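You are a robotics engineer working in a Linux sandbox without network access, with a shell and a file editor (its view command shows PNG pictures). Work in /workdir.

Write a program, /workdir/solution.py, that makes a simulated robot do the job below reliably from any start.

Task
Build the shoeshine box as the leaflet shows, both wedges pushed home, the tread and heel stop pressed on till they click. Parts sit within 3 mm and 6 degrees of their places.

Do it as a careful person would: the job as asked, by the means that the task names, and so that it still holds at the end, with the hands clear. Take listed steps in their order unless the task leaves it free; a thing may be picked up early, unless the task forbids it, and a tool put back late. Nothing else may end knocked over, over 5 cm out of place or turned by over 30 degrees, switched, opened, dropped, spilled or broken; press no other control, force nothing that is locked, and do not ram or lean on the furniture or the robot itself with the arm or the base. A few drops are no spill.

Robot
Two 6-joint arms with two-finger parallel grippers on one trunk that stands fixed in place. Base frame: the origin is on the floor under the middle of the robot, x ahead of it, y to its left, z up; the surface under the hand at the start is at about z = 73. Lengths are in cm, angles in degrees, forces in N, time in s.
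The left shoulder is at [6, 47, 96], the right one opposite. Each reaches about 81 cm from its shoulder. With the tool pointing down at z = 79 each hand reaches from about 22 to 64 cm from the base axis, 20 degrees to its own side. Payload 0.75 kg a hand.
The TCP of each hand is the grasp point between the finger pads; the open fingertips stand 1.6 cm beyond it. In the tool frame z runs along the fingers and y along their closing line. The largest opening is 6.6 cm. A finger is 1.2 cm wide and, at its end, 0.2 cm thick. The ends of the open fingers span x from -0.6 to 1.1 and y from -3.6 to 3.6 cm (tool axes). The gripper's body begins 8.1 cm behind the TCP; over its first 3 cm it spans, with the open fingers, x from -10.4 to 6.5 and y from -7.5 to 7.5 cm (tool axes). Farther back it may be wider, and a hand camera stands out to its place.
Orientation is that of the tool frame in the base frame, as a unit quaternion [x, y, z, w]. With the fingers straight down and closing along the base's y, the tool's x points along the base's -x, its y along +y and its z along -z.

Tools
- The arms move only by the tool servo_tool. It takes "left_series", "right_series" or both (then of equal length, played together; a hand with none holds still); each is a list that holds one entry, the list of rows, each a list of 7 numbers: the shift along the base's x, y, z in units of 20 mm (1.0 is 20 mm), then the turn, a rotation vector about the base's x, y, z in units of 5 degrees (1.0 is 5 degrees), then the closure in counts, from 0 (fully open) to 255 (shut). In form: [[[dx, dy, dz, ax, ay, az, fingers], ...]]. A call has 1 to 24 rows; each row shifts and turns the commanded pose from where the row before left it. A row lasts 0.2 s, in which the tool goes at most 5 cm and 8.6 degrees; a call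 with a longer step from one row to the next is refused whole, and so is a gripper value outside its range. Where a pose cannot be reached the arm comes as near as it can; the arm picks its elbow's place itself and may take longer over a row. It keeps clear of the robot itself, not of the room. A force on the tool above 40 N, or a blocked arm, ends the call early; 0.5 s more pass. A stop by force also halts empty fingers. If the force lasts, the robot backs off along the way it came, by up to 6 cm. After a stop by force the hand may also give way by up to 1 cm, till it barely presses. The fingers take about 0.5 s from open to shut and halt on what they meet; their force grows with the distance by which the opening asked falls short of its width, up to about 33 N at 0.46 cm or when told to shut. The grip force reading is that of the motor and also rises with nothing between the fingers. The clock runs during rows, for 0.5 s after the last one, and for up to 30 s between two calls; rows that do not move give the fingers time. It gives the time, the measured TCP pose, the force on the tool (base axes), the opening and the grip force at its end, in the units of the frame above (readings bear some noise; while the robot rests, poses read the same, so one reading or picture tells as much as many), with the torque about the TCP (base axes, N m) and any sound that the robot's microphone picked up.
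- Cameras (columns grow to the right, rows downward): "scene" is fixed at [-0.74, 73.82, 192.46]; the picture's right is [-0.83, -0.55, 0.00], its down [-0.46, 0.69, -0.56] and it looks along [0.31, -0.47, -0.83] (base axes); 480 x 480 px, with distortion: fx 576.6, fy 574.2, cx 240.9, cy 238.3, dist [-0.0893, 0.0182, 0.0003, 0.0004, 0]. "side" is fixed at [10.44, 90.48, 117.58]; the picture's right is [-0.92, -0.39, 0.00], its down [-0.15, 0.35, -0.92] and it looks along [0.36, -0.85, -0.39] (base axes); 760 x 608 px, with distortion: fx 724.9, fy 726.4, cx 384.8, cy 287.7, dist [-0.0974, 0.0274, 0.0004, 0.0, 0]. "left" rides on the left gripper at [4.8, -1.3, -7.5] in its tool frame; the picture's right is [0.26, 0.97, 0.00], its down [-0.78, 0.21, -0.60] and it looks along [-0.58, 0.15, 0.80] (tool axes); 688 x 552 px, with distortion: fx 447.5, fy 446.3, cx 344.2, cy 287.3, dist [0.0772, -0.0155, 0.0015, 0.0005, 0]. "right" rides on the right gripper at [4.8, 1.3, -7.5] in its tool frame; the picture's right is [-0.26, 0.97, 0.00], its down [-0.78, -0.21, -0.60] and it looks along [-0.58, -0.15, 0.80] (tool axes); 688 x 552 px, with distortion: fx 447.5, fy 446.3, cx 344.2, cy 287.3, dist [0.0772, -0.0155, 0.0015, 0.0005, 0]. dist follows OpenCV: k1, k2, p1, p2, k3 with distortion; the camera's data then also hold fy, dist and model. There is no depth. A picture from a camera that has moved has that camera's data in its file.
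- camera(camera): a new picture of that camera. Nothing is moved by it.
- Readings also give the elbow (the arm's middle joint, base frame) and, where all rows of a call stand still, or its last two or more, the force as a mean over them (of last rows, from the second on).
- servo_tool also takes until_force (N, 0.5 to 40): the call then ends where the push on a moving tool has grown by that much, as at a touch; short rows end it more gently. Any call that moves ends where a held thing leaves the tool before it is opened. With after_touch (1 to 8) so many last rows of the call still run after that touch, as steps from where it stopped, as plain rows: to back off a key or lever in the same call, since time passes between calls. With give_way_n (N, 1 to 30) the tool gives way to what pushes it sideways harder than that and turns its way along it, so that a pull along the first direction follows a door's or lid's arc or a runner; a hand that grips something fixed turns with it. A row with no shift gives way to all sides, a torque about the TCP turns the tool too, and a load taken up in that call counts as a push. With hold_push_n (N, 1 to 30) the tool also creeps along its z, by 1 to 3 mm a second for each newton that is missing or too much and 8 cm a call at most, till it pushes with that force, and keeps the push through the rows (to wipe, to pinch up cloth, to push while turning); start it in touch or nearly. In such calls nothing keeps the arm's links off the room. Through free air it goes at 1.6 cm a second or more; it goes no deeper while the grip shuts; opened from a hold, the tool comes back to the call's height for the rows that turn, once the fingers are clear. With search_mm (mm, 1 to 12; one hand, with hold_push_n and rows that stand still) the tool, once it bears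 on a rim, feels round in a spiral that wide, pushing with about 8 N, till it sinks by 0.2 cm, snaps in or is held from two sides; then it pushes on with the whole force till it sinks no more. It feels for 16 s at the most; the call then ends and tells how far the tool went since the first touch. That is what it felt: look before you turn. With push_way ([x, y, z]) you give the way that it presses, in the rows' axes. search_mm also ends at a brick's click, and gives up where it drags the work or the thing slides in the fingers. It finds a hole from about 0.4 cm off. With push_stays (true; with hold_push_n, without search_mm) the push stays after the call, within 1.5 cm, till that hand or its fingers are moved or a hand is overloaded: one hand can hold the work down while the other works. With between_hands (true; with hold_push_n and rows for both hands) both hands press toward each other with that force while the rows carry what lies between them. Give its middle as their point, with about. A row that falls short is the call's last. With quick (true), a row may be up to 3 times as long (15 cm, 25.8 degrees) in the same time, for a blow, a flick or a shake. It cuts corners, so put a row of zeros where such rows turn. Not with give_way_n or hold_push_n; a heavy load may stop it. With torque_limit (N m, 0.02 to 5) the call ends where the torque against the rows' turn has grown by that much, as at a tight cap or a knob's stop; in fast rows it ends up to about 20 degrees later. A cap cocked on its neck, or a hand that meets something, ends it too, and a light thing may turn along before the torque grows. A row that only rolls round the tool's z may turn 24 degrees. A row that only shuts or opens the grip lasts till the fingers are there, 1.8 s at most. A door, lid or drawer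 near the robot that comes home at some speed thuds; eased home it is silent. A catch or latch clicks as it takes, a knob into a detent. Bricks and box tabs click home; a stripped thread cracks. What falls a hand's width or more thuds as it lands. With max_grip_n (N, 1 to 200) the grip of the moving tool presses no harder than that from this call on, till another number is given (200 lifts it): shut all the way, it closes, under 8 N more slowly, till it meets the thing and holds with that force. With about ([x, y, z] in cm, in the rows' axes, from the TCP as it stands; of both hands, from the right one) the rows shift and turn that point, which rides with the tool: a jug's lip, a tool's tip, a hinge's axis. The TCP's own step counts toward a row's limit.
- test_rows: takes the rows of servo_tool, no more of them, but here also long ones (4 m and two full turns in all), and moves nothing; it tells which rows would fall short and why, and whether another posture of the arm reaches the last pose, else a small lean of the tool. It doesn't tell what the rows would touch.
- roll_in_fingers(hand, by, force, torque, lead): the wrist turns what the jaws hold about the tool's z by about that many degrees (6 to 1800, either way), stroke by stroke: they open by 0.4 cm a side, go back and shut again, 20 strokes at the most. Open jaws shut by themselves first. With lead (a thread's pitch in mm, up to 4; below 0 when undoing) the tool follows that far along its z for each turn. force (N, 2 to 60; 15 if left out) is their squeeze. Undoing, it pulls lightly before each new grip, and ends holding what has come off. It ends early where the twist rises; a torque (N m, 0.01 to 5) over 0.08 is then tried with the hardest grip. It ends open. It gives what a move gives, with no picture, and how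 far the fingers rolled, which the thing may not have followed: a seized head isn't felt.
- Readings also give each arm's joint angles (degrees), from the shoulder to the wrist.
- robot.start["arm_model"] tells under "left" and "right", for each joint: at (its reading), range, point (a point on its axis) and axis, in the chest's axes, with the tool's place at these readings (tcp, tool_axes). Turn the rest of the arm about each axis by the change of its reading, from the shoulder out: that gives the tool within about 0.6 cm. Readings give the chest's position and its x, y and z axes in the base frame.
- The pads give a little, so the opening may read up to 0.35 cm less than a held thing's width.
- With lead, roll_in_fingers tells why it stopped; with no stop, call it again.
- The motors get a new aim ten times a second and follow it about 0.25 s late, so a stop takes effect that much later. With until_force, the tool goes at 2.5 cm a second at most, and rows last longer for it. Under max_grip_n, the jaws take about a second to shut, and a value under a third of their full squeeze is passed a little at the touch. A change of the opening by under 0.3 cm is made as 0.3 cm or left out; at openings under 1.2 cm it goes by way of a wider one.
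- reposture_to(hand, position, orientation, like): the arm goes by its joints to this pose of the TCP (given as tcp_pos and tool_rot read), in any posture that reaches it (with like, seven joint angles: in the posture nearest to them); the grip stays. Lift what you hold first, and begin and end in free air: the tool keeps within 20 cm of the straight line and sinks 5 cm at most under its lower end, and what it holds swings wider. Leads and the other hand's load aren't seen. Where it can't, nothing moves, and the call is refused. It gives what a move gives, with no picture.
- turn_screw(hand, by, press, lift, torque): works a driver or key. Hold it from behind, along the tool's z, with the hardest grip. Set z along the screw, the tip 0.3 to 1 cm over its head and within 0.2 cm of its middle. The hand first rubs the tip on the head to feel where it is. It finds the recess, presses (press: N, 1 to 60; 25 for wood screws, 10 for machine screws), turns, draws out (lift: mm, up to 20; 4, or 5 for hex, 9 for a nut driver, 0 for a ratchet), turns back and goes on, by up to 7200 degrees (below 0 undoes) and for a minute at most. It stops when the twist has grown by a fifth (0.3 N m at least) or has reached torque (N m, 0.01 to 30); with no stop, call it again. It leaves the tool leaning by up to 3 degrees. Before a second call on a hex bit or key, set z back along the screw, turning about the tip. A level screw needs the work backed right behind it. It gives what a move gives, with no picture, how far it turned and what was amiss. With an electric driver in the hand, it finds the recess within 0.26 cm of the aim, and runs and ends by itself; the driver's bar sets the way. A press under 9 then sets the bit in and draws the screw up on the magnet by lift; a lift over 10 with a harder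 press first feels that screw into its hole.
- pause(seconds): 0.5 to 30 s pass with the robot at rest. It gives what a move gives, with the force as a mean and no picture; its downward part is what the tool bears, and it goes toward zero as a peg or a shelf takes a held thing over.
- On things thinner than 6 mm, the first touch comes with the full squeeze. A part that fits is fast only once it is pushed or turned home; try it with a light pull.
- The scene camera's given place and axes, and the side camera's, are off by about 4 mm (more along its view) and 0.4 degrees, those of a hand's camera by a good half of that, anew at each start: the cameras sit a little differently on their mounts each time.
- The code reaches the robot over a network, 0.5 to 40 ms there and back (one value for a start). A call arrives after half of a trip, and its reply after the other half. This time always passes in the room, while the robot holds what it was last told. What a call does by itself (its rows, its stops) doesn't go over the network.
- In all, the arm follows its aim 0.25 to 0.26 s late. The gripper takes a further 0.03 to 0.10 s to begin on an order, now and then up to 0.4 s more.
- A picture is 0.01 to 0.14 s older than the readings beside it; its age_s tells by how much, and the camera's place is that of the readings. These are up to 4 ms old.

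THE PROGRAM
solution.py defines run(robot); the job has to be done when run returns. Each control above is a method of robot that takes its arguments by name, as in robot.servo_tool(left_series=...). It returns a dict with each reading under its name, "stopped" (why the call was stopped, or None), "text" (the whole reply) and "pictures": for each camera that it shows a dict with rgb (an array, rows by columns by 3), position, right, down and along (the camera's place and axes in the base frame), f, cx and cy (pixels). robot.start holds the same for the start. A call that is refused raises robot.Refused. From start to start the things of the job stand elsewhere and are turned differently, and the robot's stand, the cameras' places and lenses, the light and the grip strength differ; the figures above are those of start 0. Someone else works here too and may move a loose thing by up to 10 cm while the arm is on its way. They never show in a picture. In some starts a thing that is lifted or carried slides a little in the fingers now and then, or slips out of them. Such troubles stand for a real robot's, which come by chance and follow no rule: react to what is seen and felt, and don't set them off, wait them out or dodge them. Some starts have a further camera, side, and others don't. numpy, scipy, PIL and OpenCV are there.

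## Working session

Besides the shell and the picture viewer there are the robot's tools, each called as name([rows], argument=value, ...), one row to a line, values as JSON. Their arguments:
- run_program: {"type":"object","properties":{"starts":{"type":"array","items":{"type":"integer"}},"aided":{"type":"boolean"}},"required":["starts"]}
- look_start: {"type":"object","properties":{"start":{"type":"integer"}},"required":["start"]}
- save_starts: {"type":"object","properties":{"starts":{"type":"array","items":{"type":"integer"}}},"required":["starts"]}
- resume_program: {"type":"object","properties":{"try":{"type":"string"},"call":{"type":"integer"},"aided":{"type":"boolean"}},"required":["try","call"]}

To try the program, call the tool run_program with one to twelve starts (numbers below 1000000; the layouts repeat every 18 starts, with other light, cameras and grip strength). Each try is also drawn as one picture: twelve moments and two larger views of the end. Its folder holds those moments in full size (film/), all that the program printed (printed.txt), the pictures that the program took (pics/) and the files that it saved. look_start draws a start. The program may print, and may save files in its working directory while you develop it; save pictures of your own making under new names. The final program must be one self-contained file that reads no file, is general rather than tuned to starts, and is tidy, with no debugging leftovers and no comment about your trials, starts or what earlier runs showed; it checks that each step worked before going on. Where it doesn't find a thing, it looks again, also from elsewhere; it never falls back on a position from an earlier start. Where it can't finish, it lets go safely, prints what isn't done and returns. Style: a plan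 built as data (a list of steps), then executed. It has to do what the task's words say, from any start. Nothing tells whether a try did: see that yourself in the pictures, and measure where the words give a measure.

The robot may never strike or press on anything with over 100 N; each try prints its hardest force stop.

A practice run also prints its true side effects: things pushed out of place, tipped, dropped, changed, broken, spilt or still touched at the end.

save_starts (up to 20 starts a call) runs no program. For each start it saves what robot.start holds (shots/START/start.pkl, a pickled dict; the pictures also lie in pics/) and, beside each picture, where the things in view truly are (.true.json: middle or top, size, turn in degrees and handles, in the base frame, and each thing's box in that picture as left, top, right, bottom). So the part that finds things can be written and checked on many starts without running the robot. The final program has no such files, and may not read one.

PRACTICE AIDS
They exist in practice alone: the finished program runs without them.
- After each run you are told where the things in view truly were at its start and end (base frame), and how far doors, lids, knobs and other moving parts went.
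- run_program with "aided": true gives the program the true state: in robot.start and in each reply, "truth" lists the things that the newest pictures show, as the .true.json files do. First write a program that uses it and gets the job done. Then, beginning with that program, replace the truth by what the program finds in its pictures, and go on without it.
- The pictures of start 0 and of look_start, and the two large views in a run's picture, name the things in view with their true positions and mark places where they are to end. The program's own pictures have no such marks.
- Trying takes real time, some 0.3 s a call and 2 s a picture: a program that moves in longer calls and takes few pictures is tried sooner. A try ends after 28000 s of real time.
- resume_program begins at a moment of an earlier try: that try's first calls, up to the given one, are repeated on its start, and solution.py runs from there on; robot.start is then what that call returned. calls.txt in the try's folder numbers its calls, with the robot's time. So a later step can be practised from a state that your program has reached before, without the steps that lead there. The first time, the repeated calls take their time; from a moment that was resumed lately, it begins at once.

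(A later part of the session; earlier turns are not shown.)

```bash
cd /workdir && cat src/25_finding.py && grep -n "WEDGE_OVER" -r src
```

```text
# ---------------------------------------------------------------- finding things anywhere on the table

CELL, MAP_CORNER, MAP_SIZE = 0.3, np.array([14.0, -70.0, TABLE - 0.15]), (230, 470, 90)
HUES = {"red": (-12, 17, 0.25, 9), "brown": (15, 43, 0.09, 0.55), "tan": (42, 67, 0.22, 0.85),
        "brass": (66, 95, 0.3, 9), "gaudy": (-190, 190, 0.45, 9)}
SHADES = {"black": (-2.2, -0.55), "bare": (-0.55, 9)}
DOUBTFUL = {HEEL: 0.28, PILLAR: 0.33, WEDGE: 0.45, TREAD: 0.45}


def cells_of(points):
    return np.round((points[..., :2] - MAP_CORNER[:2]) / CELL).astype(np.int32)


def band(value, low, high, soft):
    return np.clip(np.minimum(value - low, high - value) / soft + 0.5, 0, 1)


class Table:
    """The colour that the grey table has in each camera, and where it ends toward the robot and to the right."""

    def __init__(self, views):
        grid = np.array(list(itertools.product(range(26, 58, 2), range(-38, 50, 2), [TABLE])))
        seen = {side: np.vstack([sample(view.rgb, view.project(grid)[0])[view.shows(grid)] + 1.0
                                 for view in views if view.side == side]) for side in SIDES}
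        self.white = {side: np.median(rgb / rgb[:, 1:2], 0) for side, rgb in seen.items()}
        self.edge, self.end = MAP_CORNER[:2]

    def find_rim(self, views, things):
        """Finds where the table ends, coming from things that stand on it."""
        bare = Atlas(views, "bare", self).level(0)
        nearest = max(min(cells_of(thing.skin)[:, 0].min() for thing in things), 1)
        right, left = cells_of(np.array([(0, -25), (0, 30)]))[:, 1]
        edge = np.flatnonzero(np.r_[0, np.percentile(bare[right:left, :nearest], 65, axis=0)] < 0.5)[-1]
        end = np.flatnonzero(np.r_[0, np.percentile(bare[:right, edge + 8:edge + 80], 65, axis=1)] < 0.5)[-1]
        self.edge, self.end = MAP_CORNER[:2] + CELL * np.array([edge, end])


def coloured(view, colour, white):
    """How surely each pixel has a colour; for grey, the logarithm of its brightness."""
    rgb = np.log(cv2.GaussianBlur(view.rgb.astype(np.float32), (0, 0), 1) / white.astype(np.float32) + 5)
    warm, yellow = rgb[..., 0] - rgb[..., 1], rgb[..., 1] - rgb[..., 2]
    hue, saturation, light = np.degrees(np.arctan2(yellow, warm)), np.hypot(warm, yellow), rgb[..., 1]
    if colour == "grey":
        return light
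    if colour in SHADES:
        shade = light - np.percentile(light[::4, ::4], 70)
        return band(saturation, -1, 0.15, 0.05) * band(shade, *SHADES[colour], 0.15)
    low, high, pale, deep = HUES[colour]
    sure = band(hue, low, high, 6) * band(saturation, pale, deep, pale / 2.5)
    return cv2.morphologyEx(sure, cv2.MORPH_CLOSE, np.ones((17, 17))) if colour == "brass" else sure


class Atlas:
    """What many views say of one colour, laid over each other at each height above the table."""

    def __init__(self, views, colour, table, known=()):
        self.views, self.layers, self.levels = views, [], {}
        for view in views:
            rows, columns = view.rgb.shape[:2]
            ahead, _, up = ((a * np.arange(columns) + b * np.arange(rows)[:, None] + c).astype(np.float32)
                            for a, b, c in view.pose[:3, :3] @ np.linalg.inv(view.matrix))
            on_table = (table.edge - view.eye[0]) * up + (view.eye[2] - TABLE) * ahead > 0
            weight = view.open_pixels * np.clip(-up - 0.2, 0, 0.5)
            for thing in known:
                if colour in (thing.kind.colour, "gaudy") and view.project(thing.skin)[1].any():
                    shade = cv2.convexHull(view.project(thing.skin)[0].astype(np.int32))
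                    cv2.fillConvexPoly(weight, shade, 0)
                    cv2.polylines(weight, [shade], True, 0, 9)
            layer = np.dstack([coloured(view, colour, table.white[view.side]), weight]).astype(np.float32)
            self.layers.append(cv2.undistort(layer, view.matrix, view.dist))
            self.layers[-1][..., 1] *= on_table

    def from_above(self, height):
        """Each view's value and weight as they fall on a level plane."""
        plane = np.array([(CELL, 0, MAP_CORNER[0]), (0, CELL, MAP_CORNER[1]), (0, 0, height), (0, 0, 1)])
        for view, layer in zip(self.views, self.layers):
            warped = cv2.warpPerspective(layer, view.matrix @ inverse(view.pose)[:3] @ plane, MAP_SIZE[:2],
                                         flags=cv2.INTER_LINEAR | cv2.WARP_INVERSE_MAP)
            yield warped[..., 0], warped[..., 1]

    def level(self, k):
        if k not in self.levels:
            total, weights = np.zeros((2, MAP_SIZE[1], MAP_SIZE[0]), np.float32)
            for value, weight in self.from_above(MAP_CORNER[2] + k * CELL):
                total, weights = total + value * weight, weights + weight
            self.levels[k] = total / (weights + 0.25)
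        return self.levels[k]

    def at(self, points):
        cells = np.round((points - MAP_CORNER) / CELL).astype(int).clip(0, np.subtract(MAP_SIZE, 1))
        used = np.bincount(cells[..., 2].ravel()) > 0
        stack = np.stack([self.level(k) for k in np.flatnonzero(used)])
        return stack[(np.cumsum(used) - 1)[cells[..., 2]], cells[..., 1], cells[..., 0]]


def distinct(poses, scores, half, count):
    """The best of the poses in which a box with these half sizes lies in clearly different ways."""
    axes = poses[:, :3, :3]
    marks = np.c_[poses[:, :3, 3], ((axes * half) @ np.swapaxes(axes, 1, 2)).reshape(-1, 9)]
    scores, kept = scores.copy(), []
    while len(kept) < count and np.isfinite(scores.max()):
        kept.append(scores.argmax())
        scores[np.abs(marks - marks[kept[-1]]).max(1) < 1.5] = -np.inf
    return kept


def remoteness(points, origins):
    """How much less believable it is that a thing which was at one of the origins is now at the points."""
    ways = [np.linalg.norm((points - origin)[..., :2], axis=-1) for origin in origins]
    return 0.008 * np.maximum(np.min(ways, 0) - 15, 0) if ways else 0


def hunt_by_colour(atlas, things, free, heights, origins):
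    """Motions that bring the things, as one body, onto their colour, each with its score.

    The body turns about the vertical; a free one may also rise and tilt.
    """
    random = np.random.default_rng(0)
    skin = np.vstack([thing.skin for thing in things])
    low, high = skin.min(0), skin.max(0)
    points = random.uniform(low - (1.3, 1.3, 0), high + (1.3, 1.3, 0), (6000, 3))
    depth = np.min([thing.distance(points) for thing in things], 0)
    middle = (low + high) / 2 * (1, 1, 0) + np.median(points[depth < 0, 2]) * Z
    inside, around = (points[m][:50] - middle for m in (depth < -0.15, (depth > 0.7) & (depth < 1.3)))
    size = np.linalg.norm(inside, axis=1).max()

    def scores(poses):
        within, without = (atlas.at(carry(poses, points)).mean(-1) for points in (inside, around))
        return within - 0.8 * without - remoteness(poses[..., :3, 3], origins)

    tries = []
    for height in np.minimum(middle[2] + np.array(heights), TABLE + 25):
        level = atlas.level(round((height - MAP_CORNER[2]) / CELL))
        cells = np.argwhere(level > 0.6 * min(level.max(), 0.6))[:, ::-1]
        if len(cells):
            turns = turn(Z, random.uniform(0, 360, 8000))
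            spots = MAP_CORNER[:2] + CELL * random.choice(cells, 8000)
            places = spots - (turns @ random.choice(inside, 8000)[..., None])[:, :2, 0]
            poses = frame(turns, np.c_[places, np.full(8000, height)])
            tries.append(poses[np.argsort(-scores(poses))[:2000]])
    if not tries:
        return []
    poses = np.vstack(tries)
    poses = poses[distinct(poses, scores(poses), (high - low) / 2, 16)]
    freedom = (1, 1, 0.5 * free, 0.7 * free / size, 0.7 * free / size, 1 / size)
    for step in np.geomspace(0.8, 0.1, 10):
        twists = random.normal(0, step, (len(poses), 60, 6)) * freedom
        twists[:, 0] = 0
        turns = Rotation.from_rotvec(twists[..., 3:].reshape(-1, 3)).as_matrix().reshape(len(poses), -1, 3, 3)
        near = frame(turns @ poses[:, None, :3, :3], poses[:, None, :3, 3] + twists[..., :3])
        sunk = np.maximum(TABLE - carry(near, inside)[..., 2].min(-1), 0)
        poses = near[np.arange(len(poses)), (scores(near) - sunk - 0.1 * (1 - near[..., 2, 2])).argmax(1)]
    found = scores(poses)
    return [(poses[k] @ frame(place=-middle), found[k]) for k in distinct(poses, found, (high - low) / 2, 6)]


def hunt_by_outline(atlas, thing, known, height):
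    """Motions that bring the top outline of a flat grey thing onto edges that all views agree on."""
    prism = thing.kind.prisms[0]
    total, weights = np.zeros(MAP_SIZE[1::-1] + (2,), np.float32), 0.25
    for value, weight in atlas.from_above(TABLE + height + prism.high):
        dx, dy = (cv2.Sobel(value, cv2.CV_32F, *order) / 8 for order in ((1, 0), (0, 1)))
        weight = cv2.erode(weight, np.ones((3, 3)))
        total += np.dstack([dx * dx - dy * dy, 2 * dx * dy]) * (weight / (dx * dx + dy * dy + 0.03 ** 2))[..., None]
        weights = weights + weight
    total = cv2.GaussianBlur(total / weights[..., None], (0, 0), 0.8)
    for other in known:
        if other.skin[:, 2].max() > TABLE + height + 0.6:
            shade = cv2.convexHull(cells_of(other.skin))
            cv2.polylines(cv2.fillConvexPoly(total, shade, (0, 0)), [shade], True, (0, 0), 3)
    rows = prism.edges()
    rows = rows[(rows[:, 2] == prism.high) & (np.abs(rows[:, 5]) < 0.5)]
    half, poses, scores = int(thing.kind.reach / CELL) + 2, [], []
    padded = cv2.copyMakeBorder(total, half, half, half, half, cv2.BORDER_CONSTANT)
    for yaw in np.arange(0, 360, 3):
        cells = np.round(carry(at(yaw=yaw), rows[:, :3])[:, :2] / CELL).astype(int) + half
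        double = 2 * (np.arctan2(rows[:, 7], rows[:, 6]) + np.radians(yaw))
        pattern = np.zeros((2 * half + 1, 2 * half + 1, 2), np.float32)
        np.add.at(pattern, (cells[:, 1], cells[:, 0]), np.c_[np.cos(double), np.sin(double)] * rows[:, 12:13])
        match = cv2.matchTemplate(padded, pattern, cv2.TM_CCORR) / rows[:, 12].sum()
        _, best, _, cell = cv2.minMaxLoc(match)
        poses.append(at(*(MAP_CORNER[:2] + CELL * np.array(cell)), TABLE + height, yaw))
        scores.append(best)
    poses, scores = np.array(poses), np.array(scores)
    return [(poses[k] @ inverse(thing.pose), 2 * scores[k]) for k in distinct(poses, scores, thing.kind.half, 4)]


def nearest_views(views, things, others, count=8):
    """The views that show the things largest."""
    points = np.vstack([thing.skin[::len(thing.kind.skin) // 12 + 1] for thing in things])
    sizes = np.array([view.shows(points, others).mean() / np.linalg.norm(view.eye - points.mean(0)) for view in views])
    return [views[k] for k in np.argsort(-sizes)[:count] if sizes[k] > 0]


def in_plain_view(views, thing, things):
    points, others = thing.skin[::len(thing.kind.skin) // 30 + 1], [other for other in things if other is not thing]
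    return sum(view.shows(points, others).mean() > 0.5 for view in views) > 1


def footing(thing, others):
    """How far a thing floats over the table and the other things; below zero, how far it sinks into them."""
    skin = thing.skin
    return min([skin[:, 2].min() - TABLE] + [other.distance(skin).min() for other in others])


def tried(views, things, known, lift, tilt, free):
    """Fits a guess to the edges in the views, and says how believable it is then."""
    shaped = [thing for thing in things if thing.kind.colour]
    views, before = [copy.copy(view) for view in nearest_views(views, shaped, known)], shaped[0].pose
    if len(views) < 2:
        return 0.0
    swing = min(25 / shaped[0].kind.reach, 8)
    for scale in (1, 0.4):
        group = Group(shaped, lying(0.3, swing, lift, tilt * swing) * scale)
        fit(views, [group], known + things, 12, view_spread=0.7, most=70)
    for thing in things[len(shaped):]:
        thing.pose = shaped[0].pose @ inverse(before) @ thing.pose
    shown = np.mean([len(nearest_views(views, [thing], known)) > 1 for thing in shaped])
    if not free:
        return group.support * shown
    sunk = max([np.mean(other.distance(things[0].skin) < -0.15) for other in known], default=0)
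    return group.support * shown - 0.5 * max(abs(footing(things[0], known)) - 0.15, 0) - sunk


def tumbles(views, things, known):
    """The best few motions, tilts included, for bringing a body onto edges near it."""
    kind = things[0].kind
    lengths = np.hypot(np.roll(kind.half, 1), np.roll(kind.half, 2))
    wide = spread(things[0].pose, (0.8, 0.8, 0.8), np.minimum(55 / lengths, 25))
    return scan(nearest_views(views, things, known, 5), Group(things, wide), known + things, 2)


def guesses(views, body, motion, middle, known, free):
    """Poses worth a try for a body that was roughly found, each with how free it is to rise and to tilt."""
    level = at(*carry(motion, middle)[:2], yaw=heading(motion)) @ at(*-middle[:2])
    for flip in (frame(), at(*middle[:2], yaw=180) @ at(*-middle[:2])):
        yield level @ flip, 0.15, 0.05
        if free:
            lowest = max(carry(motion, middle)[2] - middle[2] - 2, 0)
            lift = next((z for z in np.arange(lowest, 30, 0.1) if abs(footing(
                Thing(body[0].kind, at(z=z) @ level @ flip @ body[0].pose), known)) < 0.06), 0)
            if lift > 0.4:
                yield at(z=lift) @ level @ flip, 0.15, 0.05
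            yield motion @ flip, 0.25, 1.0
    if free:
        for better in tumbles(views, moved(body, motion), known):
            yield better @ motion, 0.25, 1.0


def moved(things, motion):
    return [replace(thing, pose=motion @ thing.pose) for thing in things]


def racked(thing, known):
    return thing.pose[2, 2] > 0.98 and abs(thing.skin[:, 2].min() - TABLE - 0.8) < 0.4 and any(
        other.kind is RACK and other.distance(thing.skin).min() < 0.3 for other in known)


def near_hint(views, hint, known, free):
    """Looks for a body where it was last seen, and round about. Returns how believable the best try is, and that."""
    kind, best = hint[0].kind, moved(hint, frame())
    belief = tried(views, best, known, 0.1, 0.3 if free else 0.05, free)
    note("   hint", kind.name, belief, best[0].middle - hint[0].middle)
    others = []
    if belief < 0.62 and kind.reach > 4:
        wide = spread(hint[0].pose, (9, 0.2, 0.1), (3, 0.5, 1)) if racked(hint[0], known) else lying(3.2, 14)
        others += list(scan(nearest_views(views, hint, known, 5), Group(hint, wide), known + hint))
    if belief < 0.62 and free:
        others += list(tumbles(views, hint, known))
    for motion in others:
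        things = moved(hint, motion)
        belief, best = max((belief, best), (tried(views, things, known, 0.1, 0.3 if free else 0.05, free), things),
                           key=lambda pair: pair[0])
        note("   scan", kind.name, belief, best[0].middle - hint[0].middle)
    return belief, best


def anywhere(views, atlas, bodies, known, free, heights, origins):
    """Looks for any of the bodies all over the table. Returns how believable the best try is, and that."""
    kind, most, best, options = bodies[0][0].kind, 0.0, None, []
    middles = [np.mean([thing.middle for thing in body if thing.kind.colour == kind.colour], 0) for body in bodies]
    for rank, body in enumerate(bodies):
        alike = [thing for thing in body if thing.kind.colour == kind.colour]
        found = (sum((hunt_by_outline(atlas, body[0], known, height) for height in heights), [])
                 if kind.colour == "grey" else hunt_by_colour(atlas, alike, free, heights, origins))
        options += [(score, carry(motion, middles[rank]), rank, motion) for motion, score in found if score > 0.15]
    options.sort(key=lambda option: -option[0])
    for tries in range(6):
        if not options or most > (0.64 if tries > 2 or kind.reach > 5 else 0.78):
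            break
        top, place = options[0][:2]
        here = {option[2]: option[3] for option in options[::-1]
                if np.linalg.norm((option[1] - place)[:2]) < 1.5 and option[0] > 0.7 * top}
        options = [option for option in options if np.linalg.norm((option[1] - place)[:2]) >= 1.5]
        for rank in sorted(here):
            for motion, lift, tilt in guesses(views, bodies[rank], here[rank], middles[rank], known, free):
                things = moved(bodies[rank], motion)
                belief = tried(views, things, known, lift, tilt, free) - 0.03 * (rank > 0) - 0.03 * tilt
                belief -= remoteness(things[0].middle, origins)
                if belief > most:
                    most, best = belief, things
                if most > 0.85:
                    return most, best
    return most, best


def lying_ways(kind, rolls=None):
    return [[Thing(kind, kind.resting(turn(X, roll)))] for roll in rolls or kind.rolls]


def find(views, table, bodies, known, free=False, hint=None, wrong=()):
    """Finds one of the bodies (lists of things, the likeliest first) and returns it where it is, or None.

    A hint is the body where it was last seen. A free body may lie on others, or lean on them.
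    Things that were wrongly taken for it are passed over.
    """
    kind = bodies[0][0].kind
    doubtful, sure = DOUBTFUL.get(kind, 0.52), 0.8 if kind.reach < 4 else 0.62
    tries = [near_hint(views, hint, known, free)] if hint else []
    if hint and tries[0][0] > sure:
        return tries[0][1]
    atlas = Atlas(views, kind.colour, table, [*known, *wrong] if kind.colour != "grey" else ())
    tries = [(belief + 0.07, things) for belief, things in tries]
    trays = [thing for thing in known if thing.kind is TRAY and kind in SMALL_KINDS]
    origins = [thing.middle for thing in [*(hint or wrong)[:1], *trays]]
    tries.append(anywhere(views, atlas, bodies, known, free, [0, 1.4] if free else [0], origins))
    if free and max(belief for belief, _ in tries) < 0.6:
        tops = [thing.skin[:, 2].max() - TABLE for thing in known if np.min(remoteness(thing.skin, origins)) == 0]
        raised = np.unique(np.round(tops)) if kind.colour == "grey" else np.arange(3, max(tops, default=0) + 1, 1.5)
        leaning = lying_ways(kind, (30, 60, 120, 150)) if kind.reach > 5 and kind.colour != "grey" else []
        for ways, heights in ((leaning, [0]), (bodies, raised[(raised > 2) & (raised < 23)])):
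            if len(ways) and len(heights) and max(belief for belief, _ in tries) < sure:
                belief, things = anywhere(views, atlas, ways, known, free, heights, origins)
                tries.append((belief - 0.04, things))
    belief, best = max(tries, key=lambda pair: pair[0])
    note("   found", kind.name, np.array([t[0] for t in tries]), best and best[0].middle, best and best[0].pose[2, :3])
    return best if belief > doubtful else None


def table_plan(things, usable=None):
    """A function that tells how far points lie, seen from above, from the things and from what is not usable."""
    free = np.ones(MAP_SIZE[1::-1], np.uint8) if usable is None else usable.copy()
    for thing in things:
        cv2.fillConvexPoly(free, cv2.convexHull(cells_of(thing.skin)), 0)
    gaps = (cv2.distanceTransform(free, cv2.DIST_L2, 5) - cv2.distanceTransform(1 - free, cv2.DIST_L2, 5)) * CELL

    def gap(points):
        cells = cells_of(points).clip(0, np.subtract(MAP_SIZE[:2], 1))
        return gaps[cells[..., 1], cells[..., 0]]

    return gap


class Surroundings:
    """Which part of the table top is there for the work, and the room taken by whatever else stands about."""

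    CORNER, SIZE = np.array([0, -90, TABLE]), (110, 180, 50)

    def __init__(self, views, pairs, things, table):
        kit, self.edge = np.vstack([thing.skin for thing in things]), table.edge
        rim = cv2.convexHull(cells_of(np.vstack([kit, kit * Y + self.edge * X])))
        self.top = cv2.fillConvexPoly(np.zeros(MAP_SIZE[1::-1], np.uint8), rim, 1)
        inside = table_plan([], self.top)
        self.top = cv2.dilate(self.top, np.ones((9, 9)))
        edge, end = cells_of(np.array([table.edge, table.end]))
        self.top[:end + 1] = self.top[:, :edge] = 0

        points, miss, sine = meetings(np.array([view.pose for view in views]), pairs)
        points = points[(np.abs(miss) < 0.003) & (sine > 0.12) & (points[:, 2] > TABLE + 1) & (points[:, 0] > 22)]
        points = points[cKDTree(points).query_ball_point(points, 0.5, return_length=True) > 2]
        points = points[(np.min([thing.distance(points) for thing in things], 0) > 1.5) & (inside(points) < 5)]
        gaudy = Atlas(views, "gaudy", table, things)
        spots = np.argwhere(np.dstack([gaudy.level(k) for k in range(0, 45, 3)]) > 0.6)
        spots = MAP_CORNER + CELL * spots[:, (1, 0, 2)] * (1, 1, 3)
        apart_from = table_plan([thing for thing in things if thing.kind.reach < 4 or thing.kind is TRAY])
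        points = np.vstack([points, spots[(inside(spots) < -1.5) & (apart_from(spots) > 9) & (spots[:, 0] > 22)]])
        grid = np.stack(np.meshgrid(*map(np.arange, self.SIZE[:2]), indexing="ij"), -1)
        height = np.minimum(0.9 * (-inside(grid + self.CORNER[:2]) - 7), 12)
        height[:19] = -1
        cells = np.round(points - self.CORNER).astype(int)
        cells = cells[((cells >= 0) & (cells < self.SIZE)).all(1)]
        np.maximum.at(height, (cells[:, 0], cells[:, 1]), cells[:, 2])
        self.field = (distance_transform_edt(np.arange(self.SIZE[2]) > height[..., None]) - 1.5).astype(np.float32)

    def distance(self, points):
        cells = np.round(points - self.CORNER).astype(int).clip(0, np.subtract(self.SIZE, 1))
        return self.field[cells[..., 0], cells[..., 1], cells[..., 2]]
src/10_parts.py:150:WEDGE_OVER = at(8.0) @ frame(turn(Y, 8.14) @ turn(X, 180)) @ at(-8.0)
```

```bash
cd /workdir && cat dev/lab.py && cat /tmp/ed.py
```

```text
import os; os.environ['OMP_NUM_THREADS']=os.environ['OPENBLAS_NUM_THREADS']='1'
import glob, pickle, time, sys
_src=''.join(open(f).read() for f in sorted(glob.glob('/workdir/src/*.py')))
open('/tmp/_all.py','w').write(_src); exec(compile(_src,'/tmp/_all.py','exec'))
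np.set_printoptions(precision=2,suppress=True,linewidth=170); cv2.setNumThreads(1)
def readlog(path):
    out=[]
    with open(path,'rb') as f:
        while True:
            try: out.append(pickle.load(f))
            except (EOFError,pickle.UnpicklingError): return out
def srun(s): return f"{'007' if s<9 else '008'}_start{s}"
def readq(r,h):
    q=Linkage(h).solve(frame(Rotation.from_quat(r[h+'_tool_rot']).as_matrix(),r[h+'_tcp_pos']))
    return np.array(r[h+'_joint angles'])[[0,1,3,4,5,6]] if np.isnan(q).any() else q
ZERO={h:Linkage(h) for h in SIDES}
def load(run,cal=ZERO):
    L=readlog(f'/workdir/runs/{run}/log.pkl'); V=[]; last=L[0][2]; truth={}
    for n,kw,r in L:
        if 'left_tcp_pos' in r: last=r
        for t in r.get('truth',[]): truth.setdefault((t['name'],tuple(np.round(np.array(t['centre'])/1.0))),t)
        for c,p in r['pictures'].items():
            if c in SIDES and n!='start':
                p=dict(p,rgb=cv2.imdecode(p['rgb'],1)[...,::-1].copy()); V.append(View(c,p,{h:(readq(last,h),last[h+'_opening']) for h in SIDES},cal))
    return V,list(truth.values())
NAMES={'box floor':FLOOR,'red side board':SIDE,'divider':DIVIDER,'end board':END,'bridge board':BRIDGE,'red wedge':WEDGE,'pillar':PILLAR,'footrest':FOOTREST,'brass heel stop':HEEL,'rubber tread':TREAD,'board stand':RACK,'fittings board':TRAY}
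def true_things(truth):
    out=[]
    for t in truth:
        k=NAMES.get(t['name'])
        if k is None: continue
        R=turn(Z,t['yaw'])@(turn(X,t['tilt']) if k is HEEL else np.eye(3)); p=np.array(t['centre'])-R@k.middle
        if k in(RACK,TRAY): p=np.r_[t['centre'][:2],73]
        th=Thing(k,frame(R,p)); th.truth=t; out.append(th)
    return out
def overlay(v,things,scale=1,others=None,gamma=1):
    im=cv2.resize((255*(v.rgb[...,::-1]/255)**gamma).astype(np.uint8),None,fx=scale,fy=scale,interpolation=cv2.INTER_CUBIC)
    for t in things:
        P=outline(v,t,others or things,2000)[0]
        for u in v.project(P)[0]: cv2.circle(im,tuple(int(round(a)) for a in (u+.5)*scale-.5),0 if scale<2 else 1,(0,255,0) if t.kind.colour!='grey' else (255,0,255),-1)
    return im
def sheet(ims,cols,scale=1,path='/tmp/a.png'):
    H=max(i.shape[0] for i in ims); W=max(i.shape[1] for i in ims)
    ims=[cv2.copyMakeBorder(i,0,H-i.shape[0],0,W-i.shape[1],0) for i in ims]
    if scale!=1: ims=[cv2.resize(i,None,fx=scale,fy=scale,interpolation=cv2.INTER_AREA if scale<1 else cv2.INTER_CUBIC) for i in ims]
    while len(ims)%cols: ims.append(ims[0]*0)
    cv2.imwrite(path,np.vstack([np.hstack(ims[k:k+cols]) for k in range(0,len(ims),cols)]))
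exec(open('/workdir/dev/logw.py').read()); exec(open('/workdir/dev/hooks.py').read())
def runviews(run,cal,first=0):
    """call number -> View"""
    L=readlog(f'/workdir/runs/{run}/log.pkl'); V={}; last=L[0][2]
    for i,(n,kw,r) in enumerate(L):
        if 'left_tcp_pos' in r: last=r
        for c,p in r['pictures'].items():
            if c in SIDES and n!='start':
                p=dict(p,rgb=cv2.imdecode(p['rgb'],1)[...,::-1].copy()); V[i+first]=View(c,p,{h:(readq(last,h),last[h+'_opening']) for h in SIDES},cal)
    return V
def fingers(v,im,scale=1):
    for h,a in v.arms.items():
        for s in (1,-1):
            P=carry(a.tool,(finger_points(np.linspace(1.6,-3.9,12))+Y*a.opening/2)*(1,s,1)); u,ok=v.project(P)
            for p in u[ok]: cv2.circle(im,tuple(int(round(b)) for b in (p+.5)*scale-.5),1,(0,255,255),-1)
    return im
def crop(v,im,point,r,scale=1):
    u=((v.project(np.array([point]))[0][0]+.5)*scale).astype(int); r=int(r*scale); im=cv2.copyMakeBorder(im,2*r+900,2*r+900,2*r+900,2*r+900,0); u+=2*r+900
    return im[u[1]-r:u[1]+r,u[0]-r:u[0]+r]
def survey_of(s,which=1):
    c0,c1,pairs,poses=pickle.load(open(f'/tmp/cal{s}.pkl','rb')); cal=linkages((c0,c1)[which]); V,truth=load(srun(s),cal); T=true_things(truth)
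    for t,(k,p) in zip(T,poses): t.pose=p
    return V,T,cal,pairs
def aims_of(L):
    """call number -> {side: commanded pose}, where it is known"""
    aim={h:None for h in SIDES}; out={}
    for i,(n,kw,r) in enumerate(L):
        if n=='reposture_to': aim[kw['hand']]=frame(Rotation.from_quat(kw['orientation']).as_matrix(),kw['position'])
        if n=='servo_tool':
            for h in SIDES:
                if h+'_series' in kw and aim[h] is not None:
                    for row in kw[h+'_series'][0]: aim[h]=nudged(aim[h],np.array(row[:6])*ROW_UNITS)
                    if r['stopped'] or any('out of reach' in k for k in r): aim[h]=None
            out[i]=dict(aim)
    return out
def ck(run,call):
    ns=sorted(int(os.path.basename(f)[2:-4]) for f in glob.glob(f'/workdir/runs/{run}/ck*.pkl')); n=max(k for k in ns if k<=call)
    return restore(f'/workdir/runs/{run}/ck{n}.pkl')[0]
_LOGS={}
def logof(run):
    if run not in _LOGS: _LOGS[run]=readlog(f'/workdir/runs/{run}/log.pkl')
    return _LOGS[run]
def views(run,cal,a,b,first=0):
    L=logof(run); V={}; last=L[0][2]
    for i,(n,kw,r) in enumerate(L):
        if 'left_tcp_pos' in r: last=r
        if a<=i+first<=b and n=='camera':
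            for c,p in r['pictures'].items():
                p=dict(p,rgb=cv2.imdecode(p['rgb'],1)[...,::-1].copy()); V[i+first]=View(c,p,{h:(readq(last,h),last[h+'_opening']) for h in SIDES},cal)
    return V
def track(run,name,a,b,first=0,side=None,tol=0.25):
    old=[]
    for i,(n,kw,r) in enumerate(logof(run)):
        if a<=i+first<=b and n=='camera':
            for t in r.get('truth',[]):
                key=np.r_[t['centre'],t['yaw']/8,t['tilt']/8]
                if name in t['name'] and not any(np.abs(key-o).max()<tol for o in old[-8:]):
                    old.append(key); print(i+first,t['name'],t['centre'],t['yaw'],t['tilt'])
def label(im,s):
    im=im.copy(); cv2.putText(im,str(s),(5,28),0,1.0,(0,0,255),2); return im
def rectify(v,pose,xs,zs,y,s=60,g=0.75):
    x=np.arange(*xs,1/s); z=np.arange(zs[1],zs[0],-1/s)
    G=np.stack(np.broadcast_arrays(x[None],y,z[:,None]),-1)
    im=sample(v.rgb,v.project(carry(pose,G.reshape(-1,3)))[0].reshape(len(z),len(x),2))[...,::-1]
    return (255*(im/255)**g).astype(np.uint8).copy()
def planview(shop,extra=(),s=7,height=0.5):
    """top view: x up the picture's rows (far = top), y to the left"""
    xs,ys=np.arange(80,14,-1/s),np.arange(65,-65,-1/s); G=np.stack(np.broadcast_arrays(xs[:,None],ys[None],TABLE+height),-1)
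    su=shop.scene.surroundings; im=np.full(G.shape,255,np.uint8)
    im[table_plan([],su.top)(G)<0]=(200,200,200); im[su.distance(G)<1]=(120,120,255)
    px=lambda P:np.c_[(65-P[:,1])*s,(80-P[:,0])*s].astype(np.int32)
    for t in [*shop.scene.things,*extra]:
        cv2.polylines(im,[cv2.convexHull(px(t.skin))],True,(0,150,0) if t in extra else (0,0,0),1); cv2.putText(im,t.kind.name[:4],tuple(px(t.middle[None])[0].tolist()),0,0.35,(255,0,0))
    return im
def sub(f,a,b,c=1):
    import glob
    f=glob.glob('/workdir/src/'+f+'*')[0] if '/' not in f else f
    s=open(f).read(); assert a in s,(f,a); open(f,'w').write(s.replace(a,b) if c==0 else s.replace(a,b,c))

def block(f,start,end,new):
    import glob
    f=glob.glob('/workdir/src/'+f+'*')[0]; s=open(f).read(); a=s.index(start); b=s.index(end,a) if end else len(s)
    open(f,'w').write(s[:a]+new+s[b:])
```

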